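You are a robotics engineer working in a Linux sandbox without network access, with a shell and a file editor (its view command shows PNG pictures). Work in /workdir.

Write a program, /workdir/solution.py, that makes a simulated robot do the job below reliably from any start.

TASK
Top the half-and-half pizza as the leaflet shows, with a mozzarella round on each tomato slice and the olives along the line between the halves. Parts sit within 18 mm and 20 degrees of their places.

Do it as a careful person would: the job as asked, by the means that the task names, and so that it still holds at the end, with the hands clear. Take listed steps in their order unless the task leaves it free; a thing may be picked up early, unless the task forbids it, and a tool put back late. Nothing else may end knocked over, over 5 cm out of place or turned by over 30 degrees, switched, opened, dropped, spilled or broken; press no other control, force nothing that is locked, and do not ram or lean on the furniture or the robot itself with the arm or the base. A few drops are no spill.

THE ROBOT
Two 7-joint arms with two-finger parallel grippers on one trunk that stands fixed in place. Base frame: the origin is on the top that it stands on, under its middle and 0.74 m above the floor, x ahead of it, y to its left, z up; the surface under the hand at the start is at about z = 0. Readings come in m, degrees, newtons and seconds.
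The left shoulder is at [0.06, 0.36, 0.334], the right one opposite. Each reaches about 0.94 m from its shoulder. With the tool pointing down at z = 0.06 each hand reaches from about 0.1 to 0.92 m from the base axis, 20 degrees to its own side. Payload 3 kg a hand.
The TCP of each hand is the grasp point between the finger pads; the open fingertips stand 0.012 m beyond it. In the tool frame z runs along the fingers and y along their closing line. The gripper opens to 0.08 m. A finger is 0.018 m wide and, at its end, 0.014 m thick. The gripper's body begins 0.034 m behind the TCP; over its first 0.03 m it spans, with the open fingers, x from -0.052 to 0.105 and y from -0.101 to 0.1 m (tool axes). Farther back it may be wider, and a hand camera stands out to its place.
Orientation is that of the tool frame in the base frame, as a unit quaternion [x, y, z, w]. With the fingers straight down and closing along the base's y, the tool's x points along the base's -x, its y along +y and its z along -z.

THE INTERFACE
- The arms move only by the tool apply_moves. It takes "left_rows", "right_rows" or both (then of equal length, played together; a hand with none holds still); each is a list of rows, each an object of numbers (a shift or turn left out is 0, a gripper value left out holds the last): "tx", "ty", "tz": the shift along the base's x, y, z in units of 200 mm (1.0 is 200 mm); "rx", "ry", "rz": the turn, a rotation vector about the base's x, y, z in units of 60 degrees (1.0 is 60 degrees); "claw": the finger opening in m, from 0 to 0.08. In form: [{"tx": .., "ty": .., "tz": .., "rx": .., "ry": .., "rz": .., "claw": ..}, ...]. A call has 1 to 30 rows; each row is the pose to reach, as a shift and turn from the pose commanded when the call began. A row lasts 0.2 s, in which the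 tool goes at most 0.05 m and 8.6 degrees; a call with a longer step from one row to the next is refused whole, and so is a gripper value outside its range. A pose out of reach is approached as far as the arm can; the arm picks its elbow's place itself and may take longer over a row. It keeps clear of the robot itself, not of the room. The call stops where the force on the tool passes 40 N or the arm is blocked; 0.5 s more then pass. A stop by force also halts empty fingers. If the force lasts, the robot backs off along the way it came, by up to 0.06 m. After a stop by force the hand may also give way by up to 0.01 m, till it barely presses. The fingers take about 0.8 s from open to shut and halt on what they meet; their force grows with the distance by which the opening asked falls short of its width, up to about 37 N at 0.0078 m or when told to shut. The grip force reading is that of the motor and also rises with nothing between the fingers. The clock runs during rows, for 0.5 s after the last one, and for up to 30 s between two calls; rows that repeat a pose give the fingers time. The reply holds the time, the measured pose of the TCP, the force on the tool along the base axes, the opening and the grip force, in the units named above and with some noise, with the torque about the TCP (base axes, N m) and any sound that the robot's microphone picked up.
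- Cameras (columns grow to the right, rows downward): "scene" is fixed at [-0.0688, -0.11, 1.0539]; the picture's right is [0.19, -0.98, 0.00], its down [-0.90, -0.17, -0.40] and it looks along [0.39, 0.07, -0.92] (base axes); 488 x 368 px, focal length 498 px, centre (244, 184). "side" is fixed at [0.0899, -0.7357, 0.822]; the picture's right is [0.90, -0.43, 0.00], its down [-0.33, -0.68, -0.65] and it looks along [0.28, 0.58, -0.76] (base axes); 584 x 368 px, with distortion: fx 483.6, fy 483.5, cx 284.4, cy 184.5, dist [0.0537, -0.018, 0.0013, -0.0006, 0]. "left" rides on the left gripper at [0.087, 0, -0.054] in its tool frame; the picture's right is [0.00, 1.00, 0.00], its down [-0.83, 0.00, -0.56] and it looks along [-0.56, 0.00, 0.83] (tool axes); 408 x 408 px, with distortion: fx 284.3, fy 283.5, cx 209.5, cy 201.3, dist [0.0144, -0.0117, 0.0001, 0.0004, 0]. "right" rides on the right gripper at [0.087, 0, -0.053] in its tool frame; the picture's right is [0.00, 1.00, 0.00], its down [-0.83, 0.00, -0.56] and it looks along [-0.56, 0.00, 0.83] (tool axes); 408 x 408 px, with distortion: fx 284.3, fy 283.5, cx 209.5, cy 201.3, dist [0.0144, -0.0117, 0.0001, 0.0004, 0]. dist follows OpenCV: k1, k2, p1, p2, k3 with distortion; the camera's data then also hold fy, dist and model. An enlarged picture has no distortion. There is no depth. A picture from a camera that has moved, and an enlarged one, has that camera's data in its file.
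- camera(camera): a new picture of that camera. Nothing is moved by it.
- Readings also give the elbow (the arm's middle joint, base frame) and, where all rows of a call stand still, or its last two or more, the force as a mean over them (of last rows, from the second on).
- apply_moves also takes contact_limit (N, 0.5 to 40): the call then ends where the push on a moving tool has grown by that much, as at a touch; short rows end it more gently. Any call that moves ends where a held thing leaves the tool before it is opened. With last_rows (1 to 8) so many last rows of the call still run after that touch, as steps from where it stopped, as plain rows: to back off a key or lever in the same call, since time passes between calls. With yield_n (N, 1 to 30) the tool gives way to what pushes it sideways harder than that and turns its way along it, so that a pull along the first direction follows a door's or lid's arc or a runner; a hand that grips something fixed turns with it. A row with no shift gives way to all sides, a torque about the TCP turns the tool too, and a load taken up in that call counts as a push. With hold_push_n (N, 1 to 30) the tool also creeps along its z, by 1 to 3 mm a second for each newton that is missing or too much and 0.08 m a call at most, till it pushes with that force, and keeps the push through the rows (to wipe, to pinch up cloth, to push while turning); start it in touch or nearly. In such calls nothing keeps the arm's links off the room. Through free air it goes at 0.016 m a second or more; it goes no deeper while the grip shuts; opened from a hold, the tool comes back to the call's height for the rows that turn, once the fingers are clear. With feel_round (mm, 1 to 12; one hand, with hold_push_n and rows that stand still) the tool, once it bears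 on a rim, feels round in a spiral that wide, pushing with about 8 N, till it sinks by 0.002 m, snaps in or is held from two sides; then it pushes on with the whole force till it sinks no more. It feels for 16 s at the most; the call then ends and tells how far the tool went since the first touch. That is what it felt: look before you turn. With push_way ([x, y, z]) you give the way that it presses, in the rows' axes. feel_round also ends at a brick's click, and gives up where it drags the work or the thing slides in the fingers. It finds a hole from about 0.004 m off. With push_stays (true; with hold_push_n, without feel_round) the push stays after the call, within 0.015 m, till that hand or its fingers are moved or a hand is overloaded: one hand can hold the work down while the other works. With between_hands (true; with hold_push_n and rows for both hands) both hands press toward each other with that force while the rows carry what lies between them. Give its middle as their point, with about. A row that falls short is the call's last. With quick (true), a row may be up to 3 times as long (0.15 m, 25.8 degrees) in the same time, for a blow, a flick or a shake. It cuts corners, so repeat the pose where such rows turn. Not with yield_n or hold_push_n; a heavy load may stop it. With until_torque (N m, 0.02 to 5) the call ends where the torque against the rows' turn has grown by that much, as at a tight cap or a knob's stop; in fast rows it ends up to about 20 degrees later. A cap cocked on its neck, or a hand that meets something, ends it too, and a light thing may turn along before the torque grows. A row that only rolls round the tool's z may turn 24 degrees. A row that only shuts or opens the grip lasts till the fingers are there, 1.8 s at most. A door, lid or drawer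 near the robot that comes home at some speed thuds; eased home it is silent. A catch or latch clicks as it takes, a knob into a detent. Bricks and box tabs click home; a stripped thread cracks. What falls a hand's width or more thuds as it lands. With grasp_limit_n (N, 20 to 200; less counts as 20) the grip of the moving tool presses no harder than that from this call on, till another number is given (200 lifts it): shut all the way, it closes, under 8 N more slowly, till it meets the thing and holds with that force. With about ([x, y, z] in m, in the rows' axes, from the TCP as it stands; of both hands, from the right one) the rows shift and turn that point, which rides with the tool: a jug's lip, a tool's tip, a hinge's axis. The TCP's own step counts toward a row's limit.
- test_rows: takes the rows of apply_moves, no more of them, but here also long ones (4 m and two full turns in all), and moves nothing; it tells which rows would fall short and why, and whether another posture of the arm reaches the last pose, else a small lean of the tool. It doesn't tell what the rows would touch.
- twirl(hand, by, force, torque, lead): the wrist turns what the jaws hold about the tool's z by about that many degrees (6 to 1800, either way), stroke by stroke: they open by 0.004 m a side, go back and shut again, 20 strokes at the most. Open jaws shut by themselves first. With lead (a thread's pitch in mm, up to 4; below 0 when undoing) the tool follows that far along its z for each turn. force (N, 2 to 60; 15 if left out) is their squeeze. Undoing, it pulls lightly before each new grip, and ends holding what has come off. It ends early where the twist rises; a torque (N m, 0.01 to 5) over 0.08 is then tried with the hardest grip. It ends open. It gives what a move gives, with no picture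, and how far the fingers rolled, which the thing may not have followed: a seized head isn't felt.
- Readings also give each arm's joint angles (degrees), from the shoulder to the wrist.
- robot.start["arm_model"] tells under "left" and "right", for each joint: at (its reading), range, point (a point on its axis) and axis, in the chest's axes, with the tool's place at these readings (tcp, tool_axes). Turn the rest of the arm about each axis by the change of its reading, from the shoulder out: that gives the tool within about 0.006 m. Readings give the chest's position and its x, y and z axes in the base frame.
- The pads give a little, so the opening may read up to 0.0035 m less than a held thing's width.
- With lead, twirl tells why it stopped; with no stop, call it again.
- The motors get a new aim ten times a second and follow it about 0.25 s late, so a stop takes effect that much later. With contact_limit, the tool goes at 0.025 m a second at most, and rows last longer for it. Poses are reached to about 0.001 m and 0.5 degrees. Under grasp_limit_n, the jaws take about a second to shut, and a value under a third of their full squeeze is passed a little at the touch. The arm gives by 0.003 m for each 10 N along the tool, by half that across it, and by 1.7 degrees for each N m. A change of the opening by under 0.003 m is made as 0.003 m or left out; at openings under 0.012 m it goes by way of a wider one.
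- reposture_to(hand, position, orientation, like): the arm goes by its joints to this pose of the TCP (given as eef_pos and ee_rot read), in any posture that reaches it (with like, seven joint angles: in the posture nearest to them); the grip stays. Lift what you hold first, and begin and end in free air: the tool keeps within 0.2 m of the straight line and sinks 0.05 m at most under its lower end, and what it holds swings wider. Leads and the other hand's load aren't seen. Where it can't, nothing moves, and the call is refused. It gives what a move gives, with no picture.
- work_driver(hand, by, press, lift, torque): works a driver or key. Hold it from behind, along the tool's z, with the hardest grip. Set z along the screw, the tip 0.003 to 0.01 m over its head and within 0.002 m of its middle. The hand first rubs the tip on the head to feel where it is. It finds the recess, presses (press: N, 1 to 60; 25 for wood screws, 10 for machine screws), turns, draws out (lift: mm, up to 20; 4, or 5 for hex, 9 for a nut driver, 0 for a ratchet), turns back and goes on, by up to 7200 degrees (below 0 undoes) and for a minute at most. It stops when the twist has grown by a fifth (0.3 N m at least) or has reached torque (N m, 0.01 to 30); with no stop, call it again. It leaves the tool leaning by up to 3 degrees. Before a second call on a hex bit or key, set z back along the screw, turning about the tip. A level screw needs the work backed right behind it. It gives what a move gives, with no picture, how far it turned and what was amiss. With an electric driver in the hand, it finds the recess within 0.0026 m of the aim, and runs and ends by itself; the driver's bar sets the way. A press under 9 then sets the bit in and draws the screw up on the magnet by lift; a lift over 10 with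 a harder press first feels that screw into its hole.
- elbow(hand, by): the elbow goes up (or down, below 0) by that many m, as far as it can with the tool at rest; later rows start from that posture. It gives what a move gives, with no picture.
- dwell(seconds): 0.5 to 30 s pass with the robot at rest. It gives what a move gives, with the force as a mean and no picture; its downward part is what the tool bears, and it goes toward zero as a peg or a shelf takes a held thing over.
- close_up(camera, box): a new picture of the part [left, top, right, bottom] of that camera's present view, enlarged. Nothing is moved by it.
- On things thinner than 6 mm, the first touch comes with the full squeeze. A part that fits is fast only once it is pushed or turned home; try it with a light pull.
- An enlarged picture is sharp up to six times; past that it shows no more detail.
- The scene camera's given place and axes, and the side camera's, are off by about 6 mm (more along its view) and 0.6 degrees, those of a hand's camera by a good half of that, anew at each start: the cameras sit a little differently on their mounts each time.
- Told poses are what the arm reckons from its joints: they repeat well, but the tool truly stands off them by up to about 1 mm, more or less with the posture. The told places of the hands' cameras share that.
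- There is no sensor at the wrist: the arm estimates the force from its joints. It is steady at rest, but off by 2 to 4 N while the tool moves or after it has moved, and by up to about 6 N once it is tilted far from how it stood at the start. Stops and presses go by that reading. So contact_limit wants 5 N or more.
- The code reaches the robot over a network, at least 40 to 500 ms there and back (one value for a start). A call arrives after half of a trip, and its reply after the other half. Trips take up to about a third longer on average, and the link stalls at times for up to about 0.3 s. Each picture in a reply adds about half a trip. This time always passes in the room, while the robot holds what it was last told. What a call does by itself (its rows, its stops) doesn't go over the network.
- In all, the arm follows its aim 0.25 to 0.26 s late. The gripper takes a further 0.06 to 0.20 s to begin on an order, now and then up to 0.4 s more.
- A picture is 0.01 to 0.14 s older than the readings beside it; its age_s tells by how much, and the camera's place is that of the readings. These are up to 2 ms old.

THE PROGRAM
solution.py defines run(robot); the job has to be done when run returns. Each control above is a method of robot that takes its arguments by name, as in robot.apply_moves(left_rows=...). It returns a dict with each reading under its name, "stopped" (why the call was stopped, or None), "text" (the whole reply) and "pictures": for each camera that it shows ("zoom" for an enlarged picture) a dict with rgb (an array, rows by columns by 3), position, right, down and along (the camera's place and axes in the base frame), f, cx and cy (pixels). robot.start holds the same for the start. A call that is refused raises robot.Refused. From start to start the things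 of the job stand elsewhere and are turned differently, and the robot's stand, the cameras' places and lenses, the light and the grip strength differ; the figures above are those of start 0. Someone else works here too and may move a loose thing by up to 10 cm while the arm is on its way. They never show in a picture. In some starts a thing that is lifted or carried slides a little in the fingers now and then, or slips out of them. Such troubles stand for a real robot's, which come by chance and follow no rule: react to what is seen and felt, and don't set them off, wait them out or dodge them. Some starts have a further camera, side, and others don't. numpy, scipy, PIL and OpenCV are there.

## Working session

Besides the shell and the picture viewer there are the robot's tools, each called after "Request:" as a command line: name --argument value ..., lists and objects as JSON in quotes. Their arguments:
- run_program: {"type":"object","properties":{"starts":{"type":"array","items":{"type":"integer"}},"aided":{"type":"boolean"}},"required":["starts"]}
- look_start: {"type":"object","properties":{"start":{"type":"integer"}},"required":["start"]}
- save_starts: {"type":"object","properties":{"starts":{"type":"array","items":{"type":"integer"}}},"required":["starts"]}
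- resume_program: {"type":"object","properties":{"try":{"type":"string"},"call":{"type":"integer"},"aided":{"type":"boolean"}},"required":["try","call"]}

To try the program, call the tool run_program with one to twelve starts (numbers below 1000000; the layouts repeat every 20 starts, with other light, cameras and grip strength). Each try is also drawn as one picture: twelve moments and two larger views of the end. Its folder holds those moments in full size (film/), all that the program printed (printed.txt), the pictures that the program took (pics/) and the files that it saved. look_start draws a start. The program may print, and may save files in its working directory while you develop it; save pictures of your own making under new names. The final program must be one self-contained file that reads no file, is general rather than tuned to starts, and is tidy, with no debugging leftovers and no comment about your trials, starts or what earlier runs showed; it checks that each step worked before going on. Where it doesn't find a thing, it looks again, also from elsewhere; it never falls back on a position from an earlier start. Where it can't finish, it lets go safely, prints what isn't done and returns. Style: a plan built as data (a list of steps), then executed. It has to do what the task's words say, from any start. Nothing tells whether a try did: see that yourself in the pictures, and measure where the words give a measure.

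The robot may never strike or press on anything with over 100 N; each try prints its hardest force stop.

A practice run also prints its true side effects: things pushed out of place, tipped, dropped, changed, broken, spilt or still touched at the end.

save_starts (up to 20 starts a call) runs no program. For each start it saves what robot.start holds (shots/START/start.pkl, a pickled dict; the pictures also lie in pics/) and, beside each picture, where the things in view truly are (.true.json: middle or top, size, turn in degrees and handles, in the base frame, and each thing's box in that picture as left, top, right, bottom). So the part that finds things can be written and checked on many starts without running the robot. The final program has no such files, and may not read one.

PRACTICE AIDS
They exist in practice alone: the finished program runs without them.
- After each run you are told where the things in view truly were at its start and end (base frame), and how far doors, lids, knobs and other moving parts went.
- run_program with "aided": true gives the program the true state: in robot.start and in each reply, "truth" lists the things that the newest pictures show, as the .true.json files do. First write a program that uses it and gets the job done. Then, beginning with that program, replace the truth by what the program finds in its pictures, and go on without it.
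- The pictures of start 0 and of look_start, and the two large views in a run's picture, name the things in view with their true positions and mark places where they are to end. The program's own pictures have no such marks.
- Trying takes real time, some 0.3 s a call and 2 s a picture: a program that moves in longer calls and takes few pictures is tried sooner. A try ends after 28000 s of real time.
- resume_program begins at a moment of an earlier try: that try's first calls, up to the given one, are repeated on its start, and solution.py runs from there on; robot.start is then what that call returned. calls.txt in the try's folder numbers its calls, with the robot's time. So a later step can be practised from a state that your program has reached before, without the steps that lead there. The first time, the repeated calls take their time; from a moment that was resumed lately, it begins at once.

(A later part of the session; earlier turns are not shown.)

```bash
cd /workdir; cut -c1-170 runs/015_start0/log.txt | sed 's/ j \[.*//' | awk '/^STEP/{printf "\n"} {printf "%s;", $0}' | sed 's/  */ /g' | cut -c1-520
```

```text
 NOTE call 9 every row is in reach ; NOTE call 12 every row is in reach ; NOTE call 17 every row is in reach ; NOTE call 22 every row is in reach ; NOTE call 27 every row is in reach ;calib left [-1.1 0.6 5.4] [0.13 -0.72 0.18] (33, 7, array([0.2357977 , 0.79101034, 1.18714504])) trays [('[341.9 241.9]', np.float64(3.3))] parts 7; NOTE call 36 every row is in reach ; NOTE call 39 every row is in reach ; NOTE call 43 every row is in reach ; NOTE call 46 every row is in reach ; NOTE call 49 every row is in reach ;cal
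STEP calabresa slice at 93 mm, 30 degrees call 57 t 76; NOTE call 58 every row is in reach ; NOTE call 59 every row is in reach ; grip r 0.375 turn 0 tilt 0 clear 10.9 tests 13; sight [430.0 293.6 8.5] 0.68 err[-0.0 -1.4 -0.5] tilt 0; sight [429.4 294.2 8.5] 0.60 err[-0.6 -0.8 -0.5] tilt 0; force 0.53 width 39.3 z 17.9; force 0.57 width 39.0 z 63.6; NOTE call 75 every row is in reach ; force 0.60 width 39.0 z 63.8; laid turn 60 [('[-0.5 -1.5 0.0]', np.float64(0.68), 'err[-0.9 -1.5 0.5] tilt 0')];
STEP calabresa slice at 93 mm, 70 degrees call 84 t 115; NOTE call 85 every row is in reach ; NOTE call 86 every row is in reach ; grip r 0.314 turn 0 tilt 0 clear 11.8 tests 16; sight [365.3 288.4 8.5] 0.67 err[-0.7 -1.6 -0.5] tilt 0; sight [364.9 288.6 8.5] 0.61 err[-1.1 -1.4 -0.5] tilt 0; force 0.20 width 39.0 z 17.3; force 0.43 width 38.2 z 17.2; force 0.50 width 38.2 z 63.9; NOTE call 107 every row is in reach ; force 0.27 width 38.2 z 63.9; laid turn -50 [('[-1.1 0.7 0.0]', np.float64(0.53), 'err[-1.9 -0.1 0.
STEP calabresa slice at 93 mm, 110 degrees call 117 t 159; NOTE call 118 every row is in reach ; NOTE call 119 every row is in reach ; grip r 0.257 turn 0 tilt 15 clear 10.2 tests 19; sight [305.5 285.7 8.5] 0.75 err[-0.5 -1.3 -0.5] tilt 0; sight [305.3 286.6 8.5] 0.63 err[-0.7 -0.4 -0.5] tilt 0; force 0.37 width 39.0 z 19.9; force 0.50 width 39.0 z 65.8; NOTE call 136 every row is in reach ; force 0.37 width 39.0 z 65.5; laid turn -0 [('[-0.3 -1.0 0.0]', np.float64(0.61), 'err[-0.8 -0.4 0.5] tilt 0')];
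STEP calabresa slice at 93 mm, 150 degrees call 145 t 198; NOTE call 146 every row is in reach ; NOTE call 147 every row is in reach ; grip r 0.197 turn 0 tilt 35 clear 9.4 tests 22; sight [240.0 282.6 8.5] 0.80 err[-1.0 -1.4 -0.5] tilt 0; sight [240.4 282.9 8.5] 0.75 err[-0.6 -1.1 -0.5] tilt 0; force 0.33 width 39.0 z 20.4; force 0.27 width 39.0 z 66.6; NOTE call 165 every row is in reach ; force 0.30 width 39.0 z 67.3; laid turn 35 [('[-0.9 -0.6 0.0]', np.float64(0.55), 'err[-1.4 -0.6 0.5] tilt 0')];
STEP mushroom cap at 49 mm, 35 degrees call 175 t 238; NOTE call 176 every row is in reach ; NOTE call 177 every row is in reach ; grip r 0.385 turn 0 tilt 0 clear 10.5 tests 25; sight [408.5 190.7 12.0] 0.51 err[-0.5 -1.3 0.0] tilt 0; sight [405.6 192.4 12.0] 0.43 err[-3.4 0.4 0.0] tilt 0; force 0.90 width 28.5 z 17.6; force 0.97 width 28.5 z 63.4; NOTE call 193 every row is in reach ; force 0.67 width 28.5 z 64.0; laid turn 45 [('[0.1 -1.5 0.0]', np.float64(0.62), 'err[-2.8 -0.7 1.0] tilt 0')];
STEP mushroom cap at 49 mm, 90 degrees call 201 t 274; NOTE call 202 every row is in reach ; NOTE call 203 every row is in reach ; grip r 0.342 turn 10 tilt 0 clear 7.3 tests 28; sight [377.2 232.0 12.0] 0.57 err[-0.8 -1.0 0.0] tilt 0; sight [374.3 232.9 12.0] 0.49 err[-3.7 -0.1 0.0] tilt 0; force 0.57 width 28.8 z 17.4; force 0.33 width 28.8 z 64.4; NOTE call 219 every row is in reach ; force 0.63 width 28.8 z 64.2; laid turn -30 [('[-0.0 -2.2 0.0]', np.float64(0.32), 'err[-1.0 0.7 1.0] tilt 0')];
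STEP mushroom cap at 49 mm, 145 degrees call 227 t 315; NOTE call 228 every row is in reach ; NOTE call 229 every row is in reach ; grip r 0.272 turn 0 tilt 15 clear 17.5 tests 31; sight [268.8 187.1 12.0] 0.63 err[-1.2 0.1 0.0] tilt 0; sight [268.2 187.2 12.0] 0.52 err[-1.8 0.2 0.0] tilt 0; force 0.43 width 28.8 z 19.9; force 0.33 width 28.8 z 65.5; NOTE call 246 every row is in reach ; force 0.43 width 28.8 z 66.3; laid turn 45 [('[0.4 -1.1 0.0]', np.float64(0.64), 'err[-1.8 -0.8 1.0] tilt 0')];
STEP tomato slice at 92 mm, -30 degrees call 255 t 352; NOTE call 258 every row is in reach ; NOTE call 259 every row is in reach ; grip r 0.458 turn -30 tilt 30 clear 4.5 tests 34; sight [511.9 -434.4 8.5] 0.77 err[-1.1 -0.4 -0.5] tilt 0; sight [512.1 -434.6 8.5] 0.74 err[-0.9 -0.6 -0.5] tilt 0; force 0.67 width 45.2 z 20.5; force 0.50 width 45.2 z 66.7; NOTE call 276 every row is in reach ; force 0.43 width 45.2 z 66.9; laid turn -35 [('[0.1 0.1 0.0]', np.float64(0.69), 'err[-0.3 0.3 0.5] tilt 0')];
STEP tomato slice at 92 mm, -70 degrees call 284 t 392; NOTE call 285 every row is in reach ; NOTE call 286 every row is in reach ; grip r 0.395 turn -35 tilt 15 clear 6.1 tests 37; sight [448.3 -432.9 8.5] 0.76 err[-0.7 0.1 -0.5] tilt 0; sight [448.5 -432.8 8.5] 0.71 err[-0.5 0.2 -0.5] tilt 0; force 0.87 width 45.2 z 19.4; force 0.87 width 45.2 z 65.8; NOTE call 302 every row is in reach ; force 0.47 width 45.2 z 65.3; laid turn 65 [('[-0.3 0.3 0.0]', np.float64(0.62), 'err[-0.5 -0.9 0.5] tilt 0')];
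STEP tomato slice at 92 mm, -110 degrees call 310 t 429; NOTE call 311 every row is in reach ; NOTE call 312 every row is in reach ; grip r 0.338 turn -30 tilt 25 clear 7.2 tests 40; sight [389.6 -433.6 8.5] 0.79 err[-0.4 0.4 -0.5] tilt 0; sight [389.6 -433.6 8.5] 0.72 err[-0.4 0.4 -0.5] tilt 0; force 0.33 width 45.0 z 20.3; force 0.53 width 45.0 z 66.5; NOTE call 328 every row is in reach ; force 0.67 width 45.0 z 66.9; laid turn 15 [('[0.1 1.1 0.0]', np.float64(0.73), 'err[-0.4 -0.7 0.5] tilt 0')];
STEP tomato slice at 92 mm, -150 degrees call 336 t 467; NOTE call 337 every row is in reach ; NOTE call 338 every row is in reach ; grip r 0.279 turn -30 tilt 25 clear 5.5 tests 43; sight [327.9 -436.7 8.5] 0.78 err[-1.1 0.3 -0.5] tilt 0; sight [327.8 -436.6 8.5] 0.73 err[-1.2 0.4 -0.5] tilt 0; force 0.00 width 45.0 z 20.2; force 0.67 width 44.0 z 20.2; force 0.53 width 44.0 z 66.1; NOTE call 359 every row is in reach ; force 0.30 width 44.0 z 66.5; laid turn -30 [('[0.5 0.2 0.0]', np.float64(0.75), 'err[-0.1 -0.5
STEP mozzarella round at 92 mm, -30 degrees call 369 t 511; NOTE call 370 every row is in reach ; NOTE call 371 every row is in reach ; grip r 0.454 turn 0 tilt 0 clear 16.7 tests 46; sight [514.0 -374.8 10.0] 0.87 err[-0.0 0.2 0.0] tilt 0; sight [513.6 -374.8 10.0] 0.77 err[-0.4 0.2 0.0] tilt 0; force 1.07 width 29.3 z 18.2; force 1.00 width 29.3 z 64.1; NOTE call 387 every row is in reach ; force 1.20 width 29.3 z 64.3; laid turn -0 [('[-0.2 0.8 0.0]', np.float64(0.68), 'err[-0.5 -1.0 0.0] tilt 0')];
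STEP mozzarella round at 92 mm, -70 degrees call 395 t 546; NOTE call 396 every row is in reach ; NOTE call 397 every row is in reach ; grip r 0.391 turn 0 tilt 0 clear 18.1 tests 49; sight [451.1 -375.1 10.0] 0.88 err[-0.9 -0.1 0.0] tilt 0; sight [451.2 -375.2 10.0] 0.77 err[-0.8 -0.2 0.0] tilt 0; force 0.10 width 29.7 z 18.7; force 5.27 width 27.5 z 18.7; force 5.43 width 27.5 z 63.1; NOTE call 417 every row is in reach ; force 5.53 width 27.5 z 64.3; laid turn -0 [('[-0.2 -0.2 0.0]', np.float64(0.71), 'err[-0.6 
STEP mozzarella round at 92 mm, -110 degrees call 425 t 585; NOTE call 426 every row is in reach ; NOTE call 427 every row is in reach ; grip r 0.330 turn 0 tilt 0 clear 18.6 tests 52; sight [389.7 -375.2 10.0] 0.87 err[-1.3 -0.2 0.0] tilt 0; sight [389.8 -375.3 10.0] 0.73 err[-1.2 -0.3 0.0] tilt 0; force 1.33 width 29.3 z 17.9; force 1.10 width 29.3 z 63.9; NOTE call 443 every row is in reach ; force 1.30 width 29.3 z 64.4; laid turn 0 [('[-0.1 -0.2 0.0]', np.float64(0.65), 'err[-1.3 -0.2 0.0] tilt 0')];
STEP mozzarella round at 92 mm, -150 degrees call 451 t 618; NOTE call 452 every row is in reach ; NOTE call 453 every row is in reach ; grip r 0.267 turn 0 tilt 15 clear 18.4 tests 55; sight [326.7 -374.9 10.0] 0.89 err[-1.3 0.1 0.0] tilt 0; sight [326.8 -374.8 10.0] 0.81 err[-1.2 0.2 0.0] tilt 0; force 4.57 width 28.3 z 19.4; force 4.67 width 28.3 z 65.7; NOTE call 470 every row is in reach ; force 4.87 width 28.3 z 65.9; laid turn -0 [('[-0.3 0.3 0.0]', np.float64(0.82), 'err[-0.5 -1.0 0.0] tilt 0')];
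STEP olive at 97 mm, 0 degrees call 479 t 656; NOTE call 480 every row is in reach ; NOTE call 481 every row is in reach ; grip r 0.423 turn 0 tilt 0 clear 11.0 tests 58; sight [481.7 -320.1 14.0] 0.68 err?; sight [481.6 -319.6 14.0] 0.51 err?; force 0.57 width 19.8 z 20.2; force 0.87 width 19.8 z 63.4; NOTE call 497 every row is in reach ; force 0.87 width 19.8 z 64.8; laid turn -10 [('[-0.9 -0.0 0.0]', np.float64(0.42), 'err?')];
STEP olive at 0 mm, 0 degrees call 505 t 690; NOTE call 506 every row is in reach ; NOTE call 507 every row is in reach ; grip r 0.363 turn 0 tilt 0 clear 11.0 tests 61; sight [421.4 -321.7 14.0] 0.67 err?; sight [421.3 -321.5 14.0] 0.58 err?; force 0.07 width 19.8 z 20.0; force 0.03 width 18.5 z 19.9; force 0.03 width 17.5 z 19.8; force 1.70 width 16.8 z 19.8; force 1.27 width 16.8 z 63.6; NOTE call 535 every row is in reach ; force 1.20 width 16.8 z 63.8; laid turn 80 [];
STEP olive at 0 mm, 0 degrees call 543 t 743; NOTE call 544 every row is in reach ; NOTE call 545 every row is in reach ; grip r 0.300 turn 0 tilt 15 clear 9.9 tests 64; sight [357.9 -320.9 14.0] 0.75 err[-0.1 0.1 0.0] tilt 0; sight [358.2 -320.8 14.0] 0.67 err[0.2 0.2 0.0] tilt 0; force 0.37 width 20.0 z 21.3; force 0.10 width 19.8 z 65.7; MISHAP call 562 the olive did not come along;
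STEP olive at 0 mm, 0 degrees call 562 t 768; SEARCH; NOTE call 566 every row is in reach ; NOTE call 574 every row is in reach ;
STEP olive at 0 mm, 0 degrees call 576 t 783; NOTE call 577 every row is in reach ; NOTE call 578 every row is in reach ; grip r 0.300 turn 0 tilt 15 clear 10.2 tests 68; sight [357.6 -321.3 14.0] 0.76 err[-0.4 -0.3 0.0] tilt 0; sight [357.8 -321.2 14.0] 0.66 err[-0.2 -0.2 0.0] tilt 0; force 0.73 width 19.0 z 21.8; force 0.40 width 19.0 z 65.4; NOTE call 596 every row is in reach ; force 0.17 width 19.0 z 66.0; MISHAP call 601 the olive was lost on the way;
STEP olive at 0 mm, 0 degrees call 601 t 815; SEARCH; NOTE call 604 every row is in reach ; NOTE call 612 every row is in reach ; NOTE call 616 every row is in reach ; NOTE call 622 every row is in reach ; NOTE call 628 every row is in reach ; NOTE call 634 every row is in reach ; NOTE call 642 every row is in reach ; NOTE call 648 every row is in reach ; NOTE call 654 every row is in reach ; NOTE call 660 every row is in reach ; NOTE call 668 every row is in reach ; NOTE call 674 every row is in reach ; NOTE call 
STEP olive at 97 mm, 180 degrees call 705 t 948; SEARCH; NOTE call 708 every row is in reach ; NOTE call 716 every row is in reach ; NOTE call 720 every row is in reach ; NOTE call 726 every row is in reach ; NOTE call 732 every row is in reach ; NOTE call 738 every row is in reach ; NOTE call 746 every row is in reach ; NOTE call 752 every row is in reach ; NOTE call 758 every row is in reach ; NOTE call 764 every row is in reach ; NOTE call 772 every row is in reach ; NOTE call 778 every row is in reach ; NOTE ca
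STEP olive at 97 mm, 180 degrees call 809 t 1078; SEARCH; NOTE call 812 every row is in reach ; NOTE call 820 every row is in reach ; NOTE call 824 every row is in reach ; NOTE call 830 every row is in reach ; NOTE call 836 every row is in reach ; NOTE call 842 every row is in reach ; NOTE call 850 every row is in reach ; NOTE call 856 every row is in reach ; NOTE call 862 every row is in reach ; NOTE call 868 every row is in reach ; NOTE call 876 every row is in reach ; NOTE call 882 every row is in reach ; NOTE c
STEP olive at 97 mm, 180 degrees call 913 t 1210; SEARCH; NOTE call 916 every row is in reach ; NOTE call 924 every row is in reach ; NOTE call 928 every row is in reach ; NOTE call 934 every row is in reach ; NOTE call 940 every row is in reach ; NOTE call 946 every row is in reach ; NOTE call 954 every row is in reach ; NOTE call 960 every row is in reach ; NOTE call 966 every row is in reach ; NOTE call 972 every row is in reach ; NOTE call 980 every row is in reach ; NOTE call 986 every row is in reach ; NOTE c
STEP olive at 97 mm, 180 degrees call 1017 t 1340; SEARCH; NOTE call 1020 every row is in reach ; NOTE call 1028 every row is in reach ; NOTE call 1032 every row is in reach ; NOTE call 1038 every row is in reach ; NOTE call 1044 every row is in reach ; NOTE call 1050 every row is in reach ; NOTE call 1058 every row is in reach ; NOTE call 1064 every row is in reach ; NOTE call 1070 every row is in reach ; NOTE call 1076 every row is in reach ; NOTE call 1084 every row is in reach ; NOTE call 1090 every row is in r
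STEP olive at 97 mm, 180 degrees call 1121 t 1471; SEARCH; NOTE call 1124 every row is in reach ; NOTE call 1132 every row is in reach ; NOTE call 1136 every row is in reach ; NOTE call 1142 every row is in reach ; NOTE call 1148 every row is in reach ; NOTE call 1154 every row is in reach ; NOTE call 1162 every row is in reach ; NOTE call 1168 every row is in reach ; NOTE call 1174 every row is in reach ; NOTE call 1180 every row is in reach ; NOTE call 1188 every row is in reach ; NOTE call 1194 every row is in r
STEP olive at 97 mm, 180 degrees call 1225 t 1607; SEARCH; NOTE call 1228 every row is in reach ; NOTE call 1236 every row is in reach ; NOTE call 1240 every row is in reach ; NOTE call 1246 every row is in reach ; NOTE call 1252 every row is in reach ; NOTE call 1258 every row is in reach ; NOTE call 1266 every row is in reach ; NOTE call 1272 every row is in reach ; NOTE call 1278 every row is in reach ; NOTE call 1284 every row is in reach ; NOTE call 1292 every row is in reach ; NOTE call 1298 every row is in r
STEP olive at 97 mm, 180 degrees call 1329 t 1741; SEARCH; NOTE call 1332 every row is in reach ; NOTE call 1340 every row is in reach ; NOTE call 1344 every row is in reach ; NOTE call 1350 every row is in reach ; NOTE call 1356 every row is in reach ; NOTE call 1362 every row is in reach ; NOTE call 1370 every row is in reach ; NOTE call 1376 every row is in reach ; NOTE call 1382 every row is in reach ; NOTE call 1388 every row is in reach ; NOTE call 1396 every row is in reach ; NOTE call 1402 every row is in r
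STEP olive at 97 mm, 180 degrees call 1433 t 1875; SEARCH; NOTE call 1436 every row is in reach ; NOTE call 1444 every row is in reach ; NOTE call 1448 every row is in reach ; NOTE call 1454 every row is in reach ; NOTE call 1460 every row is in reach ; NOTE call 1466 every row is in reach ; NOTE call 1474 every row is in reach ; NOTE call 1480 every row is in reach ; NOTE call 1486 every row is in reach ; NOTE call 1492 every row is in reach ; NOTE call 1500 every row is in reach ; NOTE call 1506 every row is in r
STEP olive at 97 mm, 180 degrees call 1537 t 2010; SEARCH; NOTE call 1540 every row is in reach ; NOTE call 1548 every row is in reach ; NOTE call 1552 every row is in reach ; NOTE call 1558 every row is in reach ; NOTE call 1564 every row is in reach ; NOTE call 1570 every row is in reach ; NOTE call 1578 every row is in reach ; NOTE call 1584 every row is in reach ; NOTE call 1590 every row is in reach ; NOTE call 1596 every row is in reach ; NOTE call 1604 every row is in reach ; NOTE call 1610 every row is in r
STEP olive at 97 mm, 180 degrees call 1641 t 2142; SEARCH; NOTE call 1644 every row is in reach ; NOTE call 1652 every row is in reach ; NOTE call 1656 every row is in reach ; NOTE call 1662 every row is in reach ; NOTE call 1668 every row is in reach ; NOTE call 1674 every row is in reach ; NOTE call 1682 every row is in reach ; NOTE call 1688 every row is in reach ; NOTE call 1694 every row is in reach ; NOTE call 1700 every row is in reach ; NOTE call 1708 every row is in reach ; NOTE call 1714 every row is in r
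```

View /workdir/runs/015_start0/film.png

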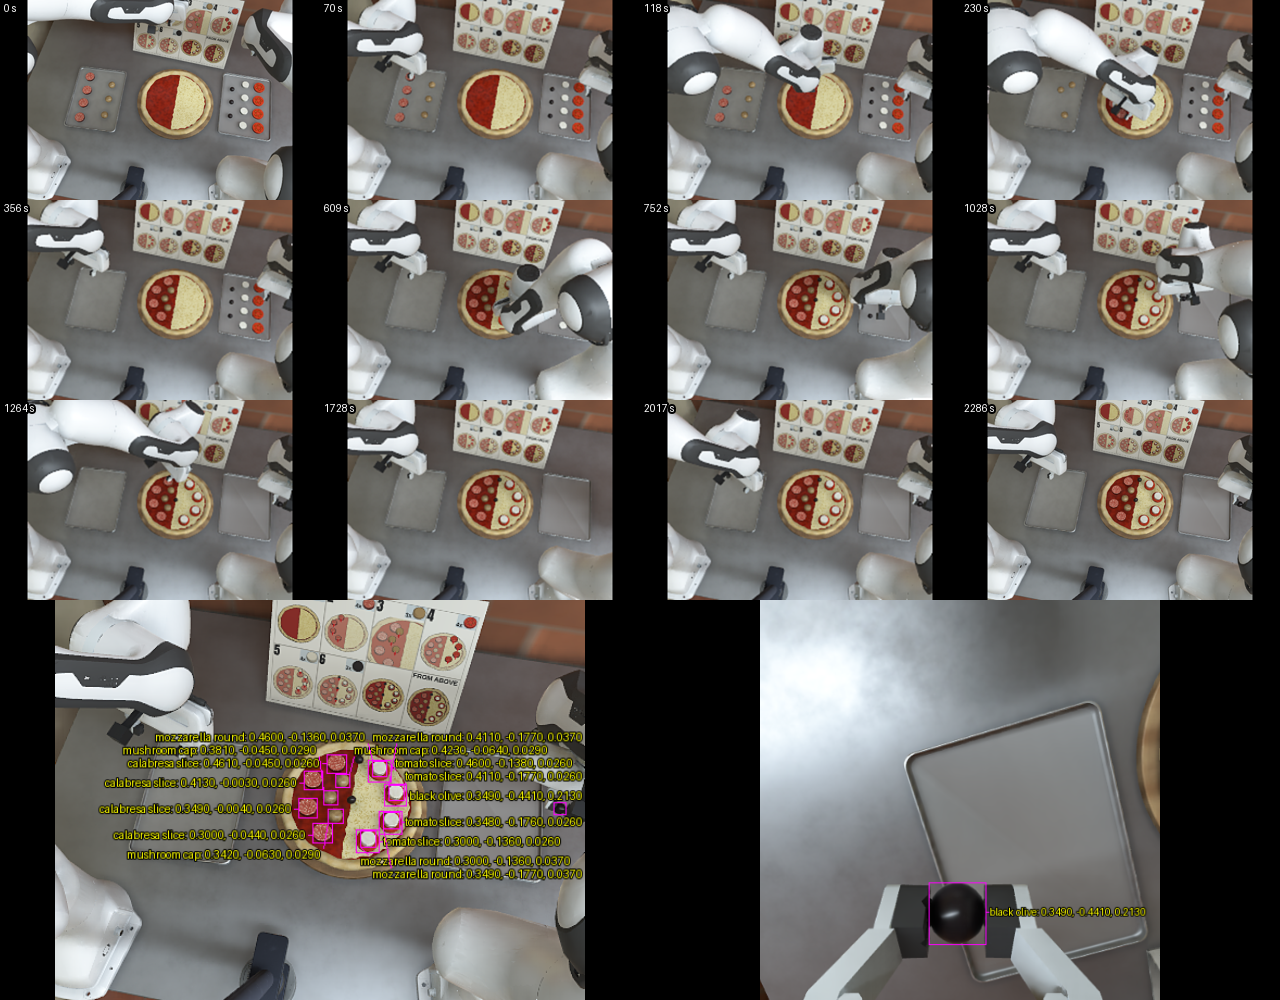

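```bash
cd /workdir/dev/src; wc -l *; cat ../build.sh; cat a_data.py b_vision.py
```

```text
  126 a_data.py
  322 b_vision.py
  183 c_arm.py
  112 d_world.py
  275 e_job.py
   73 z_dev.py
 1091 total
#!/bin/bash
cd /workdir/dev/src; cat a_data.py b_vision.py c_arm.py d_world.py e_job.py > ../sol.py
if [ "$1" = final ]; then grep -v '\.debug = ' ../sol.py > /workdir/solution.py; else cat ../sol.py z_dev.py > /workdir/solution.py; fi
python3 -m py_compile /workdir/solution.py && wc -l /workdir/solution.py
"""Top the half-and-half pizza as its leaflet shows.

The scene camera finds the pizza roughly; the hand cameras, after calibrating
themselves on the toppings, keep a map of the pizza, the trays and every part.
PLAN lists the leaflet's steps. Each is a gentle pick and place that is checked
by grip force and by sight, and is done again if it did not work.

Lengths are in metres and angles in degrees, in the robot's base frame.
"""
from dataclasses import dataclass, field, replace

import cv2
import numpy as np
from scipy.optimize import least_squares, minimize
from scipy.spatial.transform import Rotation

UP = np.array([0.0, 0.0, 1.0])


# --------------------------------------------------------------- the job

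@dataclass(frozen=True)
class Kind:
    name: str
    radius: float
    height: float
    flat: bool      # a slice; the others are rounded all over
    tip_gap: float  # how far the fingertips stay above its foot


CALABRESA = Kind("calabresa slice", 0.020, 0.009, True, 0.0015)
MUSHROOM = Kind("mushroom cap", 0.0145, 0.016, False, 0.0015)
TOMATO = Kind("tomato slice", 0.023, 0.009, True, 0.0015)
MOZZARELLA = Kind("mozzarella round", 0.015, 0.012, True, 0.002)
OLIVE = Kind("olive", 0.010, 0.020, False, 0.004)
KINDS = (CALABRESA, MUSHROOM, TOMATO, MOZZARELLA, OLIVE)


@dataclass(frozen=True)
class Step:
    """One topping's place: from the pizza's middle, and from the dividing
    line, with the sauce half at positive angles."""
    kind: Kind
    distance: float
    angle: float
    on: Kind = None  # the topping that it lies on

    def __str__(self):
        return f"{self.kind.name} at {self.distance * 1000:.0f} mm, {self.angle:.0f} degrees"


PLAN = (
    [Step(CALABRESA, 0.093, angle) for angle in (30, 70, 110, 150)]
    + [Step(MUSHROOM, 0.049, angle) for angle in (35, 90, 145)]
    + [Step(TOMATO, 0.0925, angle) for angle in (-30, -70, -110, -150)]
    + [Step(MOZZARELLA, 0.0925, angle, on=TOMATO) for angle in (-30, -70, -110, -150)]
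    + [Step(OLIVE, 0.097, 0), Step(OLIVE, 0.0, 0), Step(OLIVE, 0.097, 180)]
)

PLACE_TOLERANCE = 0.009
TILT_TOLERANCE = 10

# The pizza, its board and the trays.
PIZZA_TOP, SAUCE_RADIUS = 0.022, 0.123
CRUST_RADIUS, CRUST_TUBE, CRUST_MIDDLE = 0.1345, 0.0115, 0.0175
BOARD_RADIUS, BOARD_TOP = 0.156, 0.012
TRAY_HALF = np.array([0.134, 0.100])
TRAY_FLOOR, RIM_TOP, RIM_HALF = 0.004, 0.012, 0.004
TRAY_OFFSET = 0.33  # the trays stand about this far to the pizza's sides


def heading(angle):
    """Level unit vectors at these angles from the x axis."""
    angle = np.radians(angle)
    return np.stack([np.cos(angle), np.sin(angle)], -1)


def bearing(vector):
    return float(np.degrees(np.arctan2(vector[1], vector[0])))


def turned(points, angle):
    """Points of the plane, turned about the origin."""
    return points @ heading([angle, angle + 90])


def lifted(points, z):
    """Points of the plane, put at height z."""
    points = np.asarray(points, float)
    return np.concatenate([points, np.full(points.shape[:-1] + (1,), z)], -1)


def gap(a, b):
    """Level distance between points."""
    return np.linalg.norm(np.asarray(a)[..., :2] - np.asarray(b)[..., :2], axis=-1)


@dataclass
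class Frame:
    """Where a pizza or a tray lies."""
    centre: np.ndarray
    angle: float

    def to_base(self, points):
        return self.centre + turned(points, self.angle)

    def from_base(self, points):
        return turned(np.asarray(points)[..., :2] - self.centre, -self.angle)


@dataclass(eq=False)
class Part:
    kind: Kind
    centre: np.ndarray
    axis: np.ndarray = field(default_factory=UP.copy)
    score: float = 0.0  # how well its outline showed
    misses: int = 0     # pictures in a row that should have shown it

    @property
    def foot(self):
        return self.centre[2] - self.kind.height / 2

    @property
    def tilt(self):
        return float(np.degrees(np.arccos(min(1.0, abs(self.axis[2])))))


# ---------------------------------------------------------------- seeing

def edge_field(image):
    """Edge directions as doubled angles, with a length that saturates at 1."""
    smooth = cv2.GaussianBlur(image, (0, 0), 0.8)
    gx, gy = cv2.Sobel(smooth, cv2.CV_32F, 1, 0) / 8, cv2.Sobel(smooth, cv2.CV_32F, 0, 1) / 8
    xx, yy, xy = (gx * gx).sum(-1), (gy * gy).sum(-1), (gx * gy).sum(-1)
    size = np.sqrt(xx + yy)
    grain = 3 * np.median(size[size > 0]) + 0.5 if size.any() else 1.0
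    return np.dstack([xx - yy, 2 * xy]) / (size * (size + grain) + 1e-6)[..., None]


def doubled(tangents):
    """What edge_field holds along lines that run this way."""
    angle = 2 * np.arctan2(tangents[..., 1], tangents[..., 0])
    return -np.stack([np.cos(angle), np.sin(angle)], -1)


class View:
    """A picture and the geometry of its camera."""

    def __init__(self, picture, mount=np.zeros(6), white=None):
        self.picture = picture
        rgb = np.asarray(picture["rgb"], np.float32)
        self.white = np.median(rgb, (0, 1)) + 1 if white is None else white
        self.image = rgb * np.float32(self.white.mean() / self.white)
        self.edges = edge_field(self.image)
        self.free = np.ones(rgb.shape[:2], np.float32)
        self.eye, self.axes = self.mounted(mount)

    def mounted(self, mount):
        """The camera's place and axes, corrected by a shift and turn in its own frame."""
        axes = np.array([self.picture[key] for key in ("right", "down", "along")], float)
        return (self.picture["position"] + mount[:3] @ axes,
                Rotation.from_rotvec(mount[3:]).as_matrix() @ axes)

    def project(self, points):
        """Pixels of points; far outside the picture for those it cannot show."""
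        lens = self.picture
        local = (points - self.eye) @ self.axes.T
        depth = np.maximum(local[..., 2], 1e-6)
        x, y = np.clip(local[..., 0] / depth, -1.3, 1.3), np.clip(local[..., 1] / depth, -1.3, 1.3)
        k1, k2, p1, p2, k3 = lens.get("dist", np.zeros(5))
        r2 = x * x + y * y
        bulge = 1 + r2 * (k1 + r2 * (k2 + r2 * k3))
        u = x * bulge + 2 * p1 * x * y + p2 * (r2 + 2 * x * x)
        v = y * bulge + 2 * p2 * x * y + p1 * (r2 + 2 * y * y)
        return np.stack([lens["cx"] + lens["f"] * u, lens["cy"] + lens.get("fy", lens["f"]) * v], -1) - 0.5

    def hide(self, corners):
        """Leave out the pixels that a convex body covers."""
        hull = cv2.convexHull(np.round(self.project(corners)).astype(np.int32))
        cv2.fillConvexPoly(self.free, hull, 0.0)

    @staticmethod
    def sample(image, pixels):
        grid = np.float32(pixels if pixels.ndim == 3 else pixels[None])
        values = cv2.remap(image, grid, None, cv2.INTER_LINEAR)
        return values if pixels.ndim == 3 else values[0]

    def shows(self, points):
        return self.sample(self.free, self.project(points)) > 0.99

    def colours(self, points):
        """Colours of those points that are in sight."""
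        return self.sample(self.image, self.project(points))[self.shows(points)]

    def from_above(self, centre, half, z, pitch):
        """The plane at height z as a picture with x across and y down; also
        where it is in sight, and its points."""
        steps = np.arange(-half, half, pitch)
        points = centre[:2] + np.stack(np.meshgrid(steps, steps), -1)
        pixels = self.project(lifted(points, z))
        return self.sample(self.image, pixels), self.sample(self.free, pixels) > 0.99, points

    def edges_from_above(self, centre, half, z, pitch):
        image, seen, points = self.from_above(centre, half, z, pitch)
        return edge_field(image) * cv2.erode(np.float32(seen), np.ones((5, 5)))[..., None], points

    def support(self, points, tangents):
        """How well the picture's edges follow a curve, and where it is in sight."""
        pixels = self.project(points)
        along = self.project(points + 1e-4 * tangents) - pixels
        seen = self.sample(self.free, pixels) > 0.99
        return (self.sample(self.edges, pixels) * doubled(along)).sum(-1) * seen, seen


def match_curve(edges, points, tangents):
    """Mean support of a curve, given in pixels, for every place of its origin."""
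    reach = int(np.abs(points).max()) + 2
    kernel = np.zeros((2 * reach + 1, 2 * reach + 1, 2), np.float32)
    columns, rows = (np.round(points).astype(int) + reach).T
    np.add.at(kernel, (rows, columns), doubled(tangents) / len(points))
    return sum(cv2.filter2D(edges[..., i], -1, kernel[..., i], borderType=cv2.BORDER_CONSTANT) for i in (0, 1))


def peak(scores):
    return np.unravel_index(scores.argmax(), scores.shape)


def climb(score, steps):
    """The offsets near zero, searched with these first steps, that score best."""
    simplex = np.vstack([np.zeros(len(steps)), np.eye(len(steps))])
    best = minimize(lambda x: -score(x * steps), simplex[0], method="Nelder-Mead",
                    options={"initial_simplex": simplex, "xatol": 0.05, "fatol": 0.002})
    return best.x * steps, -best.fun


def shares(colours):
    """Red over green and green over blue, as parts of the brightness."""
    total = colours.sum(-1) + 6
    return (colours[..., 0] - colours[..., 1]) / total, (colours[..., 1] - colours[..., 2]) / total


def sauciness(colours):
    return np.clip(shares(colours)[0] / 0.35, 0, 1)


def spot_pizza(view):
    """Search the whole top for a disc that is half red and half yellow."""
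    pitch = 0.004
    image, _, points = view.from_above(np.array([0.4, 0.0]), 0.6, PIZZA_TOP, pitch)
    sauce = sauciness(image)
    cheese = np.clip(shares(image)[1] / 0.08, 0, 1) * (1 - sauce)
    steps = np.arange(-30, 31) * pitch
    patch = np.stack(np.meshgrid(steps, steps), -1)
    disc = np.linalg.norm(patch, axis=-1) < SAUCE_RADIUS - 2 * pitch
    found = []
    for angle in range(0, 360, 10):
        side = patch @ heading(angle + 90) > 0
        scores = (cv2.filter2D(sauce, -1, np.float32(disc & side))
                  + cv2.filter2D(cheese, -1, np.float32(disc & ~side))) / disc.sum()
        found.append((scores.max(), Frame(points[peak(scores)], angle)))
    score, pizza = max(found, key=lambda item: item[0])
    return fit_pizza(view, pizza, 0.008)[0] if score > 0.75 else None


def fit_pizza(view, pizza, band):
    """Lay the border of the sauce half on the picture; also gives how clearly
    red turns to pale across it."""
    arc = heading(np.linspace(5, 175, 80))
    line = np.linspace(-0.115, 0.115, 60)[:, None] * [1, 0]
    border = np.vstack([SAUCE_RADIUS * arc, line])
    outward = np.vstack([arc, np.tile([0, -1], (len(line), 1))])
    across = np.linspace(0.1, 1, 5)[:, None, None] * band * outward
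    sauce = sauciness(view.image)

    def shifted(offset):
        return Frame(pizza.centre + offset[:2], pizza.angle + offset[2])

    def contrast(offset):
        inner, outer = (view.project(lifted(shifted(offset).to_base(border + sign * across), PIZZA_TOP))
                        for sign in (-1, 1))
        seen = view.sample(view.free, inner) * view.sample(view.free, outer)
        return ((view.sample(sauce, inner) - view.sample(sauce, outer)) * seen).sum() / max(seen.sum(), 100)

    offset, score = climb(contrast, np.array([band, band, 2]))
    return shifted(offset), score


def rim_line():
    """Points and directions of a tray's rim, short of its round corners."""
    points, tangents = [], []
    for along, half in ((np.array([1, 0]), TRAY_HALF[0]), (np.array([0, 1]), TRAY_HALF[1])):
        run = np.arange(0.015 - half, half - 0.015, 0.002)[:, None] * along
        for sign in (-1, 1):
            points.append(run + sign * TRAY_HALF * along[::-1])
            tangents.append(np.tile(along, (len(run), 1)))
    return np.vstack(points), np.vstack(tangents)


def find_tray(views, around):
    """The tray near this point whose rim the views show, or None."""
    pitch = 0.002
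    rim, tangents = rim_line()
    edges, points = views[0].edges_from_above(around, 0.26, RIM_TOP, pitch)
    near = gap(points, around) < 0.12
    found = []
    for angle in range(-90, 90, 2):
        scores = match_curve(edges, turned(rim, angle) / pitch, turned(tangents, angle)) * near
        found.append((scores.max(), Frame(points[peak(scores)], angle)))
    score, tray = max(found, key=lambda item: item[0])

    def support(offset):
        frame = Frame(tray.centre + offset[:2], tray.angle + offset[2])
        curve = lifted(frame.to_base(rim), RIM_TOP), lifted(turned(tangents, frame.angle), 0)
        return np.mean([view.support(*curve)[0] for view in views])

    offset, _ = climb(support, np.array([pitch, pitch, 1]))
    return Frame(tray.centre + offset[:2], tray.angle + offset[2]) if score > 0.15 else None


RING = heading(np.arange(0, 360, 7.5))
SECTORS = 8
SURE = 0.25  # the outline score from which a part counts as seen


def circle(normal):
    """Unit vectors round a normal, and the directions in which they run."""
    first = np.cross(normal, [0.0, 1.0, 0.0] if abs(normal[1]) < 0.9 else [1.0, 0.0, 0.0])
    first /= np.linalg.norm(first)
    plane = np.array([first, np.cross(normal, first)])
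    return RING @ plane, turned(RING, 90) @ plane


def outline(part, eye):
    """Points and directions of a part's edges as seen from the eye: first a
    closed curve, then for a slice the near side of its other face."""
    kind, sight = part.kind, eye - part.centre
    if kind.flat:
        axis = part.axis * np.copysign(1, part.axis @ sight)
        spokes, tangents = circle(axis)
        rim, half = part.centre + (kind.radius - 0.0004) * spokes, (kind.height / 2 - 0.0004) * axis
        near = spokes @ sight > kind.radius + 0.15 * np.linalg.norm(sight)
        return np.vstack([rim + half, rim[near] - half]), np.vstack([tangents, tangents[near]])
    shape = kind.radius * np.eye(3) + (kind.height / 2 - kind.radius) * np.outer(part.axis, part.axis)
    normal = np.linalg.solve(shape, sight)
    spokes, tangents = circle(normal / np.linalg.norm(normal))
    return part.centre + spokes @ shape, tangents @ shape / kind.radius


def outline_score(part, view):
    """Support of a part's outline all round; its best sectors do not count,
    since a tray's corner fits those too."""
    support, seen = (values[:len(RING)].reshape(SECTORS, -1) for values in view.support(*outline(part, view.eye)))
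    sectors = np.sort([row[ok].mean() for row, ok in zip(support, seen) if ok.sum() >= 3])
    return float(sectors[:-3].mean()) if len(sectors) >= 6 else 0.0


def coloured_like(part, view):
    """Whether the picture has a part's colour where it is said to lie."""
    kind, sight = part.kind, view.eye - part.centre
    if kind.flat:
        face = part.centre + np.copysign(kind.height / 2, part.axis @ sight) * part.axis
        spokes = kind.radius * circle(part.axis)[0]
    else:
        face, spokes = part.centre, kind.height / 2 * circle(sight / np.linalg.norm(sight))[0]
    rings = (0.75, 0.85) if kind is TOMATO else (0.25, 0.55, 0.8)  # a tomato's middle may be covered
    inside = view.colours(face + np.vstack([ring * spokes for ring in rings]))
    around = view.colours(part.centre + lifted(1.6 * kind.radius * RING, 0))
    if len(inside) < 24 or len(around) < 6:
        return False
    red, yellow = shares(np.median(inside, 0))
    dim, middle = np.percentile(inside.sum(-1), (15, 50)) / (np.percentile(around.sum(-1), 70) + 1)
    part.debug = (red, yellow, dim, middle)
    return {
        CALABRESA: 0.1 < red < 0.45 and yellow < 0.07,
        MUSHROOM: 0.02 < red < 0.25 and yellow > 0.05,
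        TOMATO: red > 0.12,
        MOZZARELLA: abs(red) < 0.07 and abs(yellow) < 0.06 and dim > 0.6,
        OLIVE: middle < 0.5 and red < 0.2,
    }[kind]


def fit_part(part, views, freedom=2):
    """Lay a part's outline on the pictures: by x and y, with freedom 3 also by
    its height, with 5 also by its tilt."""
    def shifted(offset):
        offset = np.concatenate([offset, np.zeros(5 - freedom)])
        axis = part.axis + lifted(offset[3:], 0)
        return Part(part.kind, part.centre + offset[:3], axis / np.linalg.norm(axis))

    def support(offset):
        moved = shifted(offset)
        return np.mean([view.support(*outline(moved, view.eye))[0].mean() for view in views])

    best = shifted(climb(support, np.array([0.001, 0.001, 0.002, 0.1, 0.1])[:freedom])[0])
    best.score = np.mean([outline_score(best, view) for view in views])
    return best


def find_parts(view, kind, foot, centre, half):
    """Parts of a kind that lie level at this height, in a square about a point."""
    pitch = 0.001
    z = foot + (kind.height if kind.flat else kind.height / 2)
    edges, points = view.edges_from_above(centre, half, z, pitch)
    ring = heading(np.arange(0, 360, 3))
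    scores = match_curve(edges, ring * kind.radius / pitch, turned(ring, 90))
    found = []
    for _ in range(10):
        where = peak(scores)
        if scores[where] < 0.15:
            break
        scores[gap(points, points[where]) < kind.radius] = 0
        part = Part(kind, lifted(points[where], foot + kind.height / 2))
        if coloured_like(part, view):
            part = fit_part(part, [view])
            if part.score > 0.05 and coloured_like(part, view):
                found.append(part)
    return found


def calibrate(sightings):
    """The correction of a hand camera's mount that makes each part, seen in
    several views, lie in one place. Sightings: (view, parts found in it)."""
    tracks, rays = [], []
    for view, parts in sightings:
        for part in parts:
            same = [i for i, other in enumerate(tracks) if other.kind is part.kind and gap(other.centre, part.centre) < 0.02]
            if not same:
                tracks.append(part)
            rays.append((view, same[0] if same else len(tracks) - 1, view.axes @ (part.centre - view.eye)))
    if len(rays) - len(tracks) < 6:
        return None
    spread = np.array([0.003] * 3 + [0.006] * 3)

    def errors(values):
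        mounts = {view: view.mounted(values[:6] * spread) for view, _ in sightings}
        places = values[6:].reshape(-1, 2) * 0.001
        out = [values[:6]]
        for view, track, local in rays:
            eye, axes = mounts[view]
            ray, centre = local @ axes, tracks[track].centre
            hit = eye + ray * (centre[2] - eye[2]) / ray[2]
            out.append((hit[:2] - centre[:2] - places[track]) / 0.0004)
        return np.concatenate(out)

    result = least_squares(errors, np.zeros(6 + 2 * len(tracks)), loss="soft_l1")
    calibrate.debug = (len(rays), len(tracks), np.percentile(np.abs(result.fun[6:]), (50, 90, 100)) * 0.4)
    return result.x[:6] * spread if np.median(np.abs(result.fun[6:])) < 2.5 else None
```

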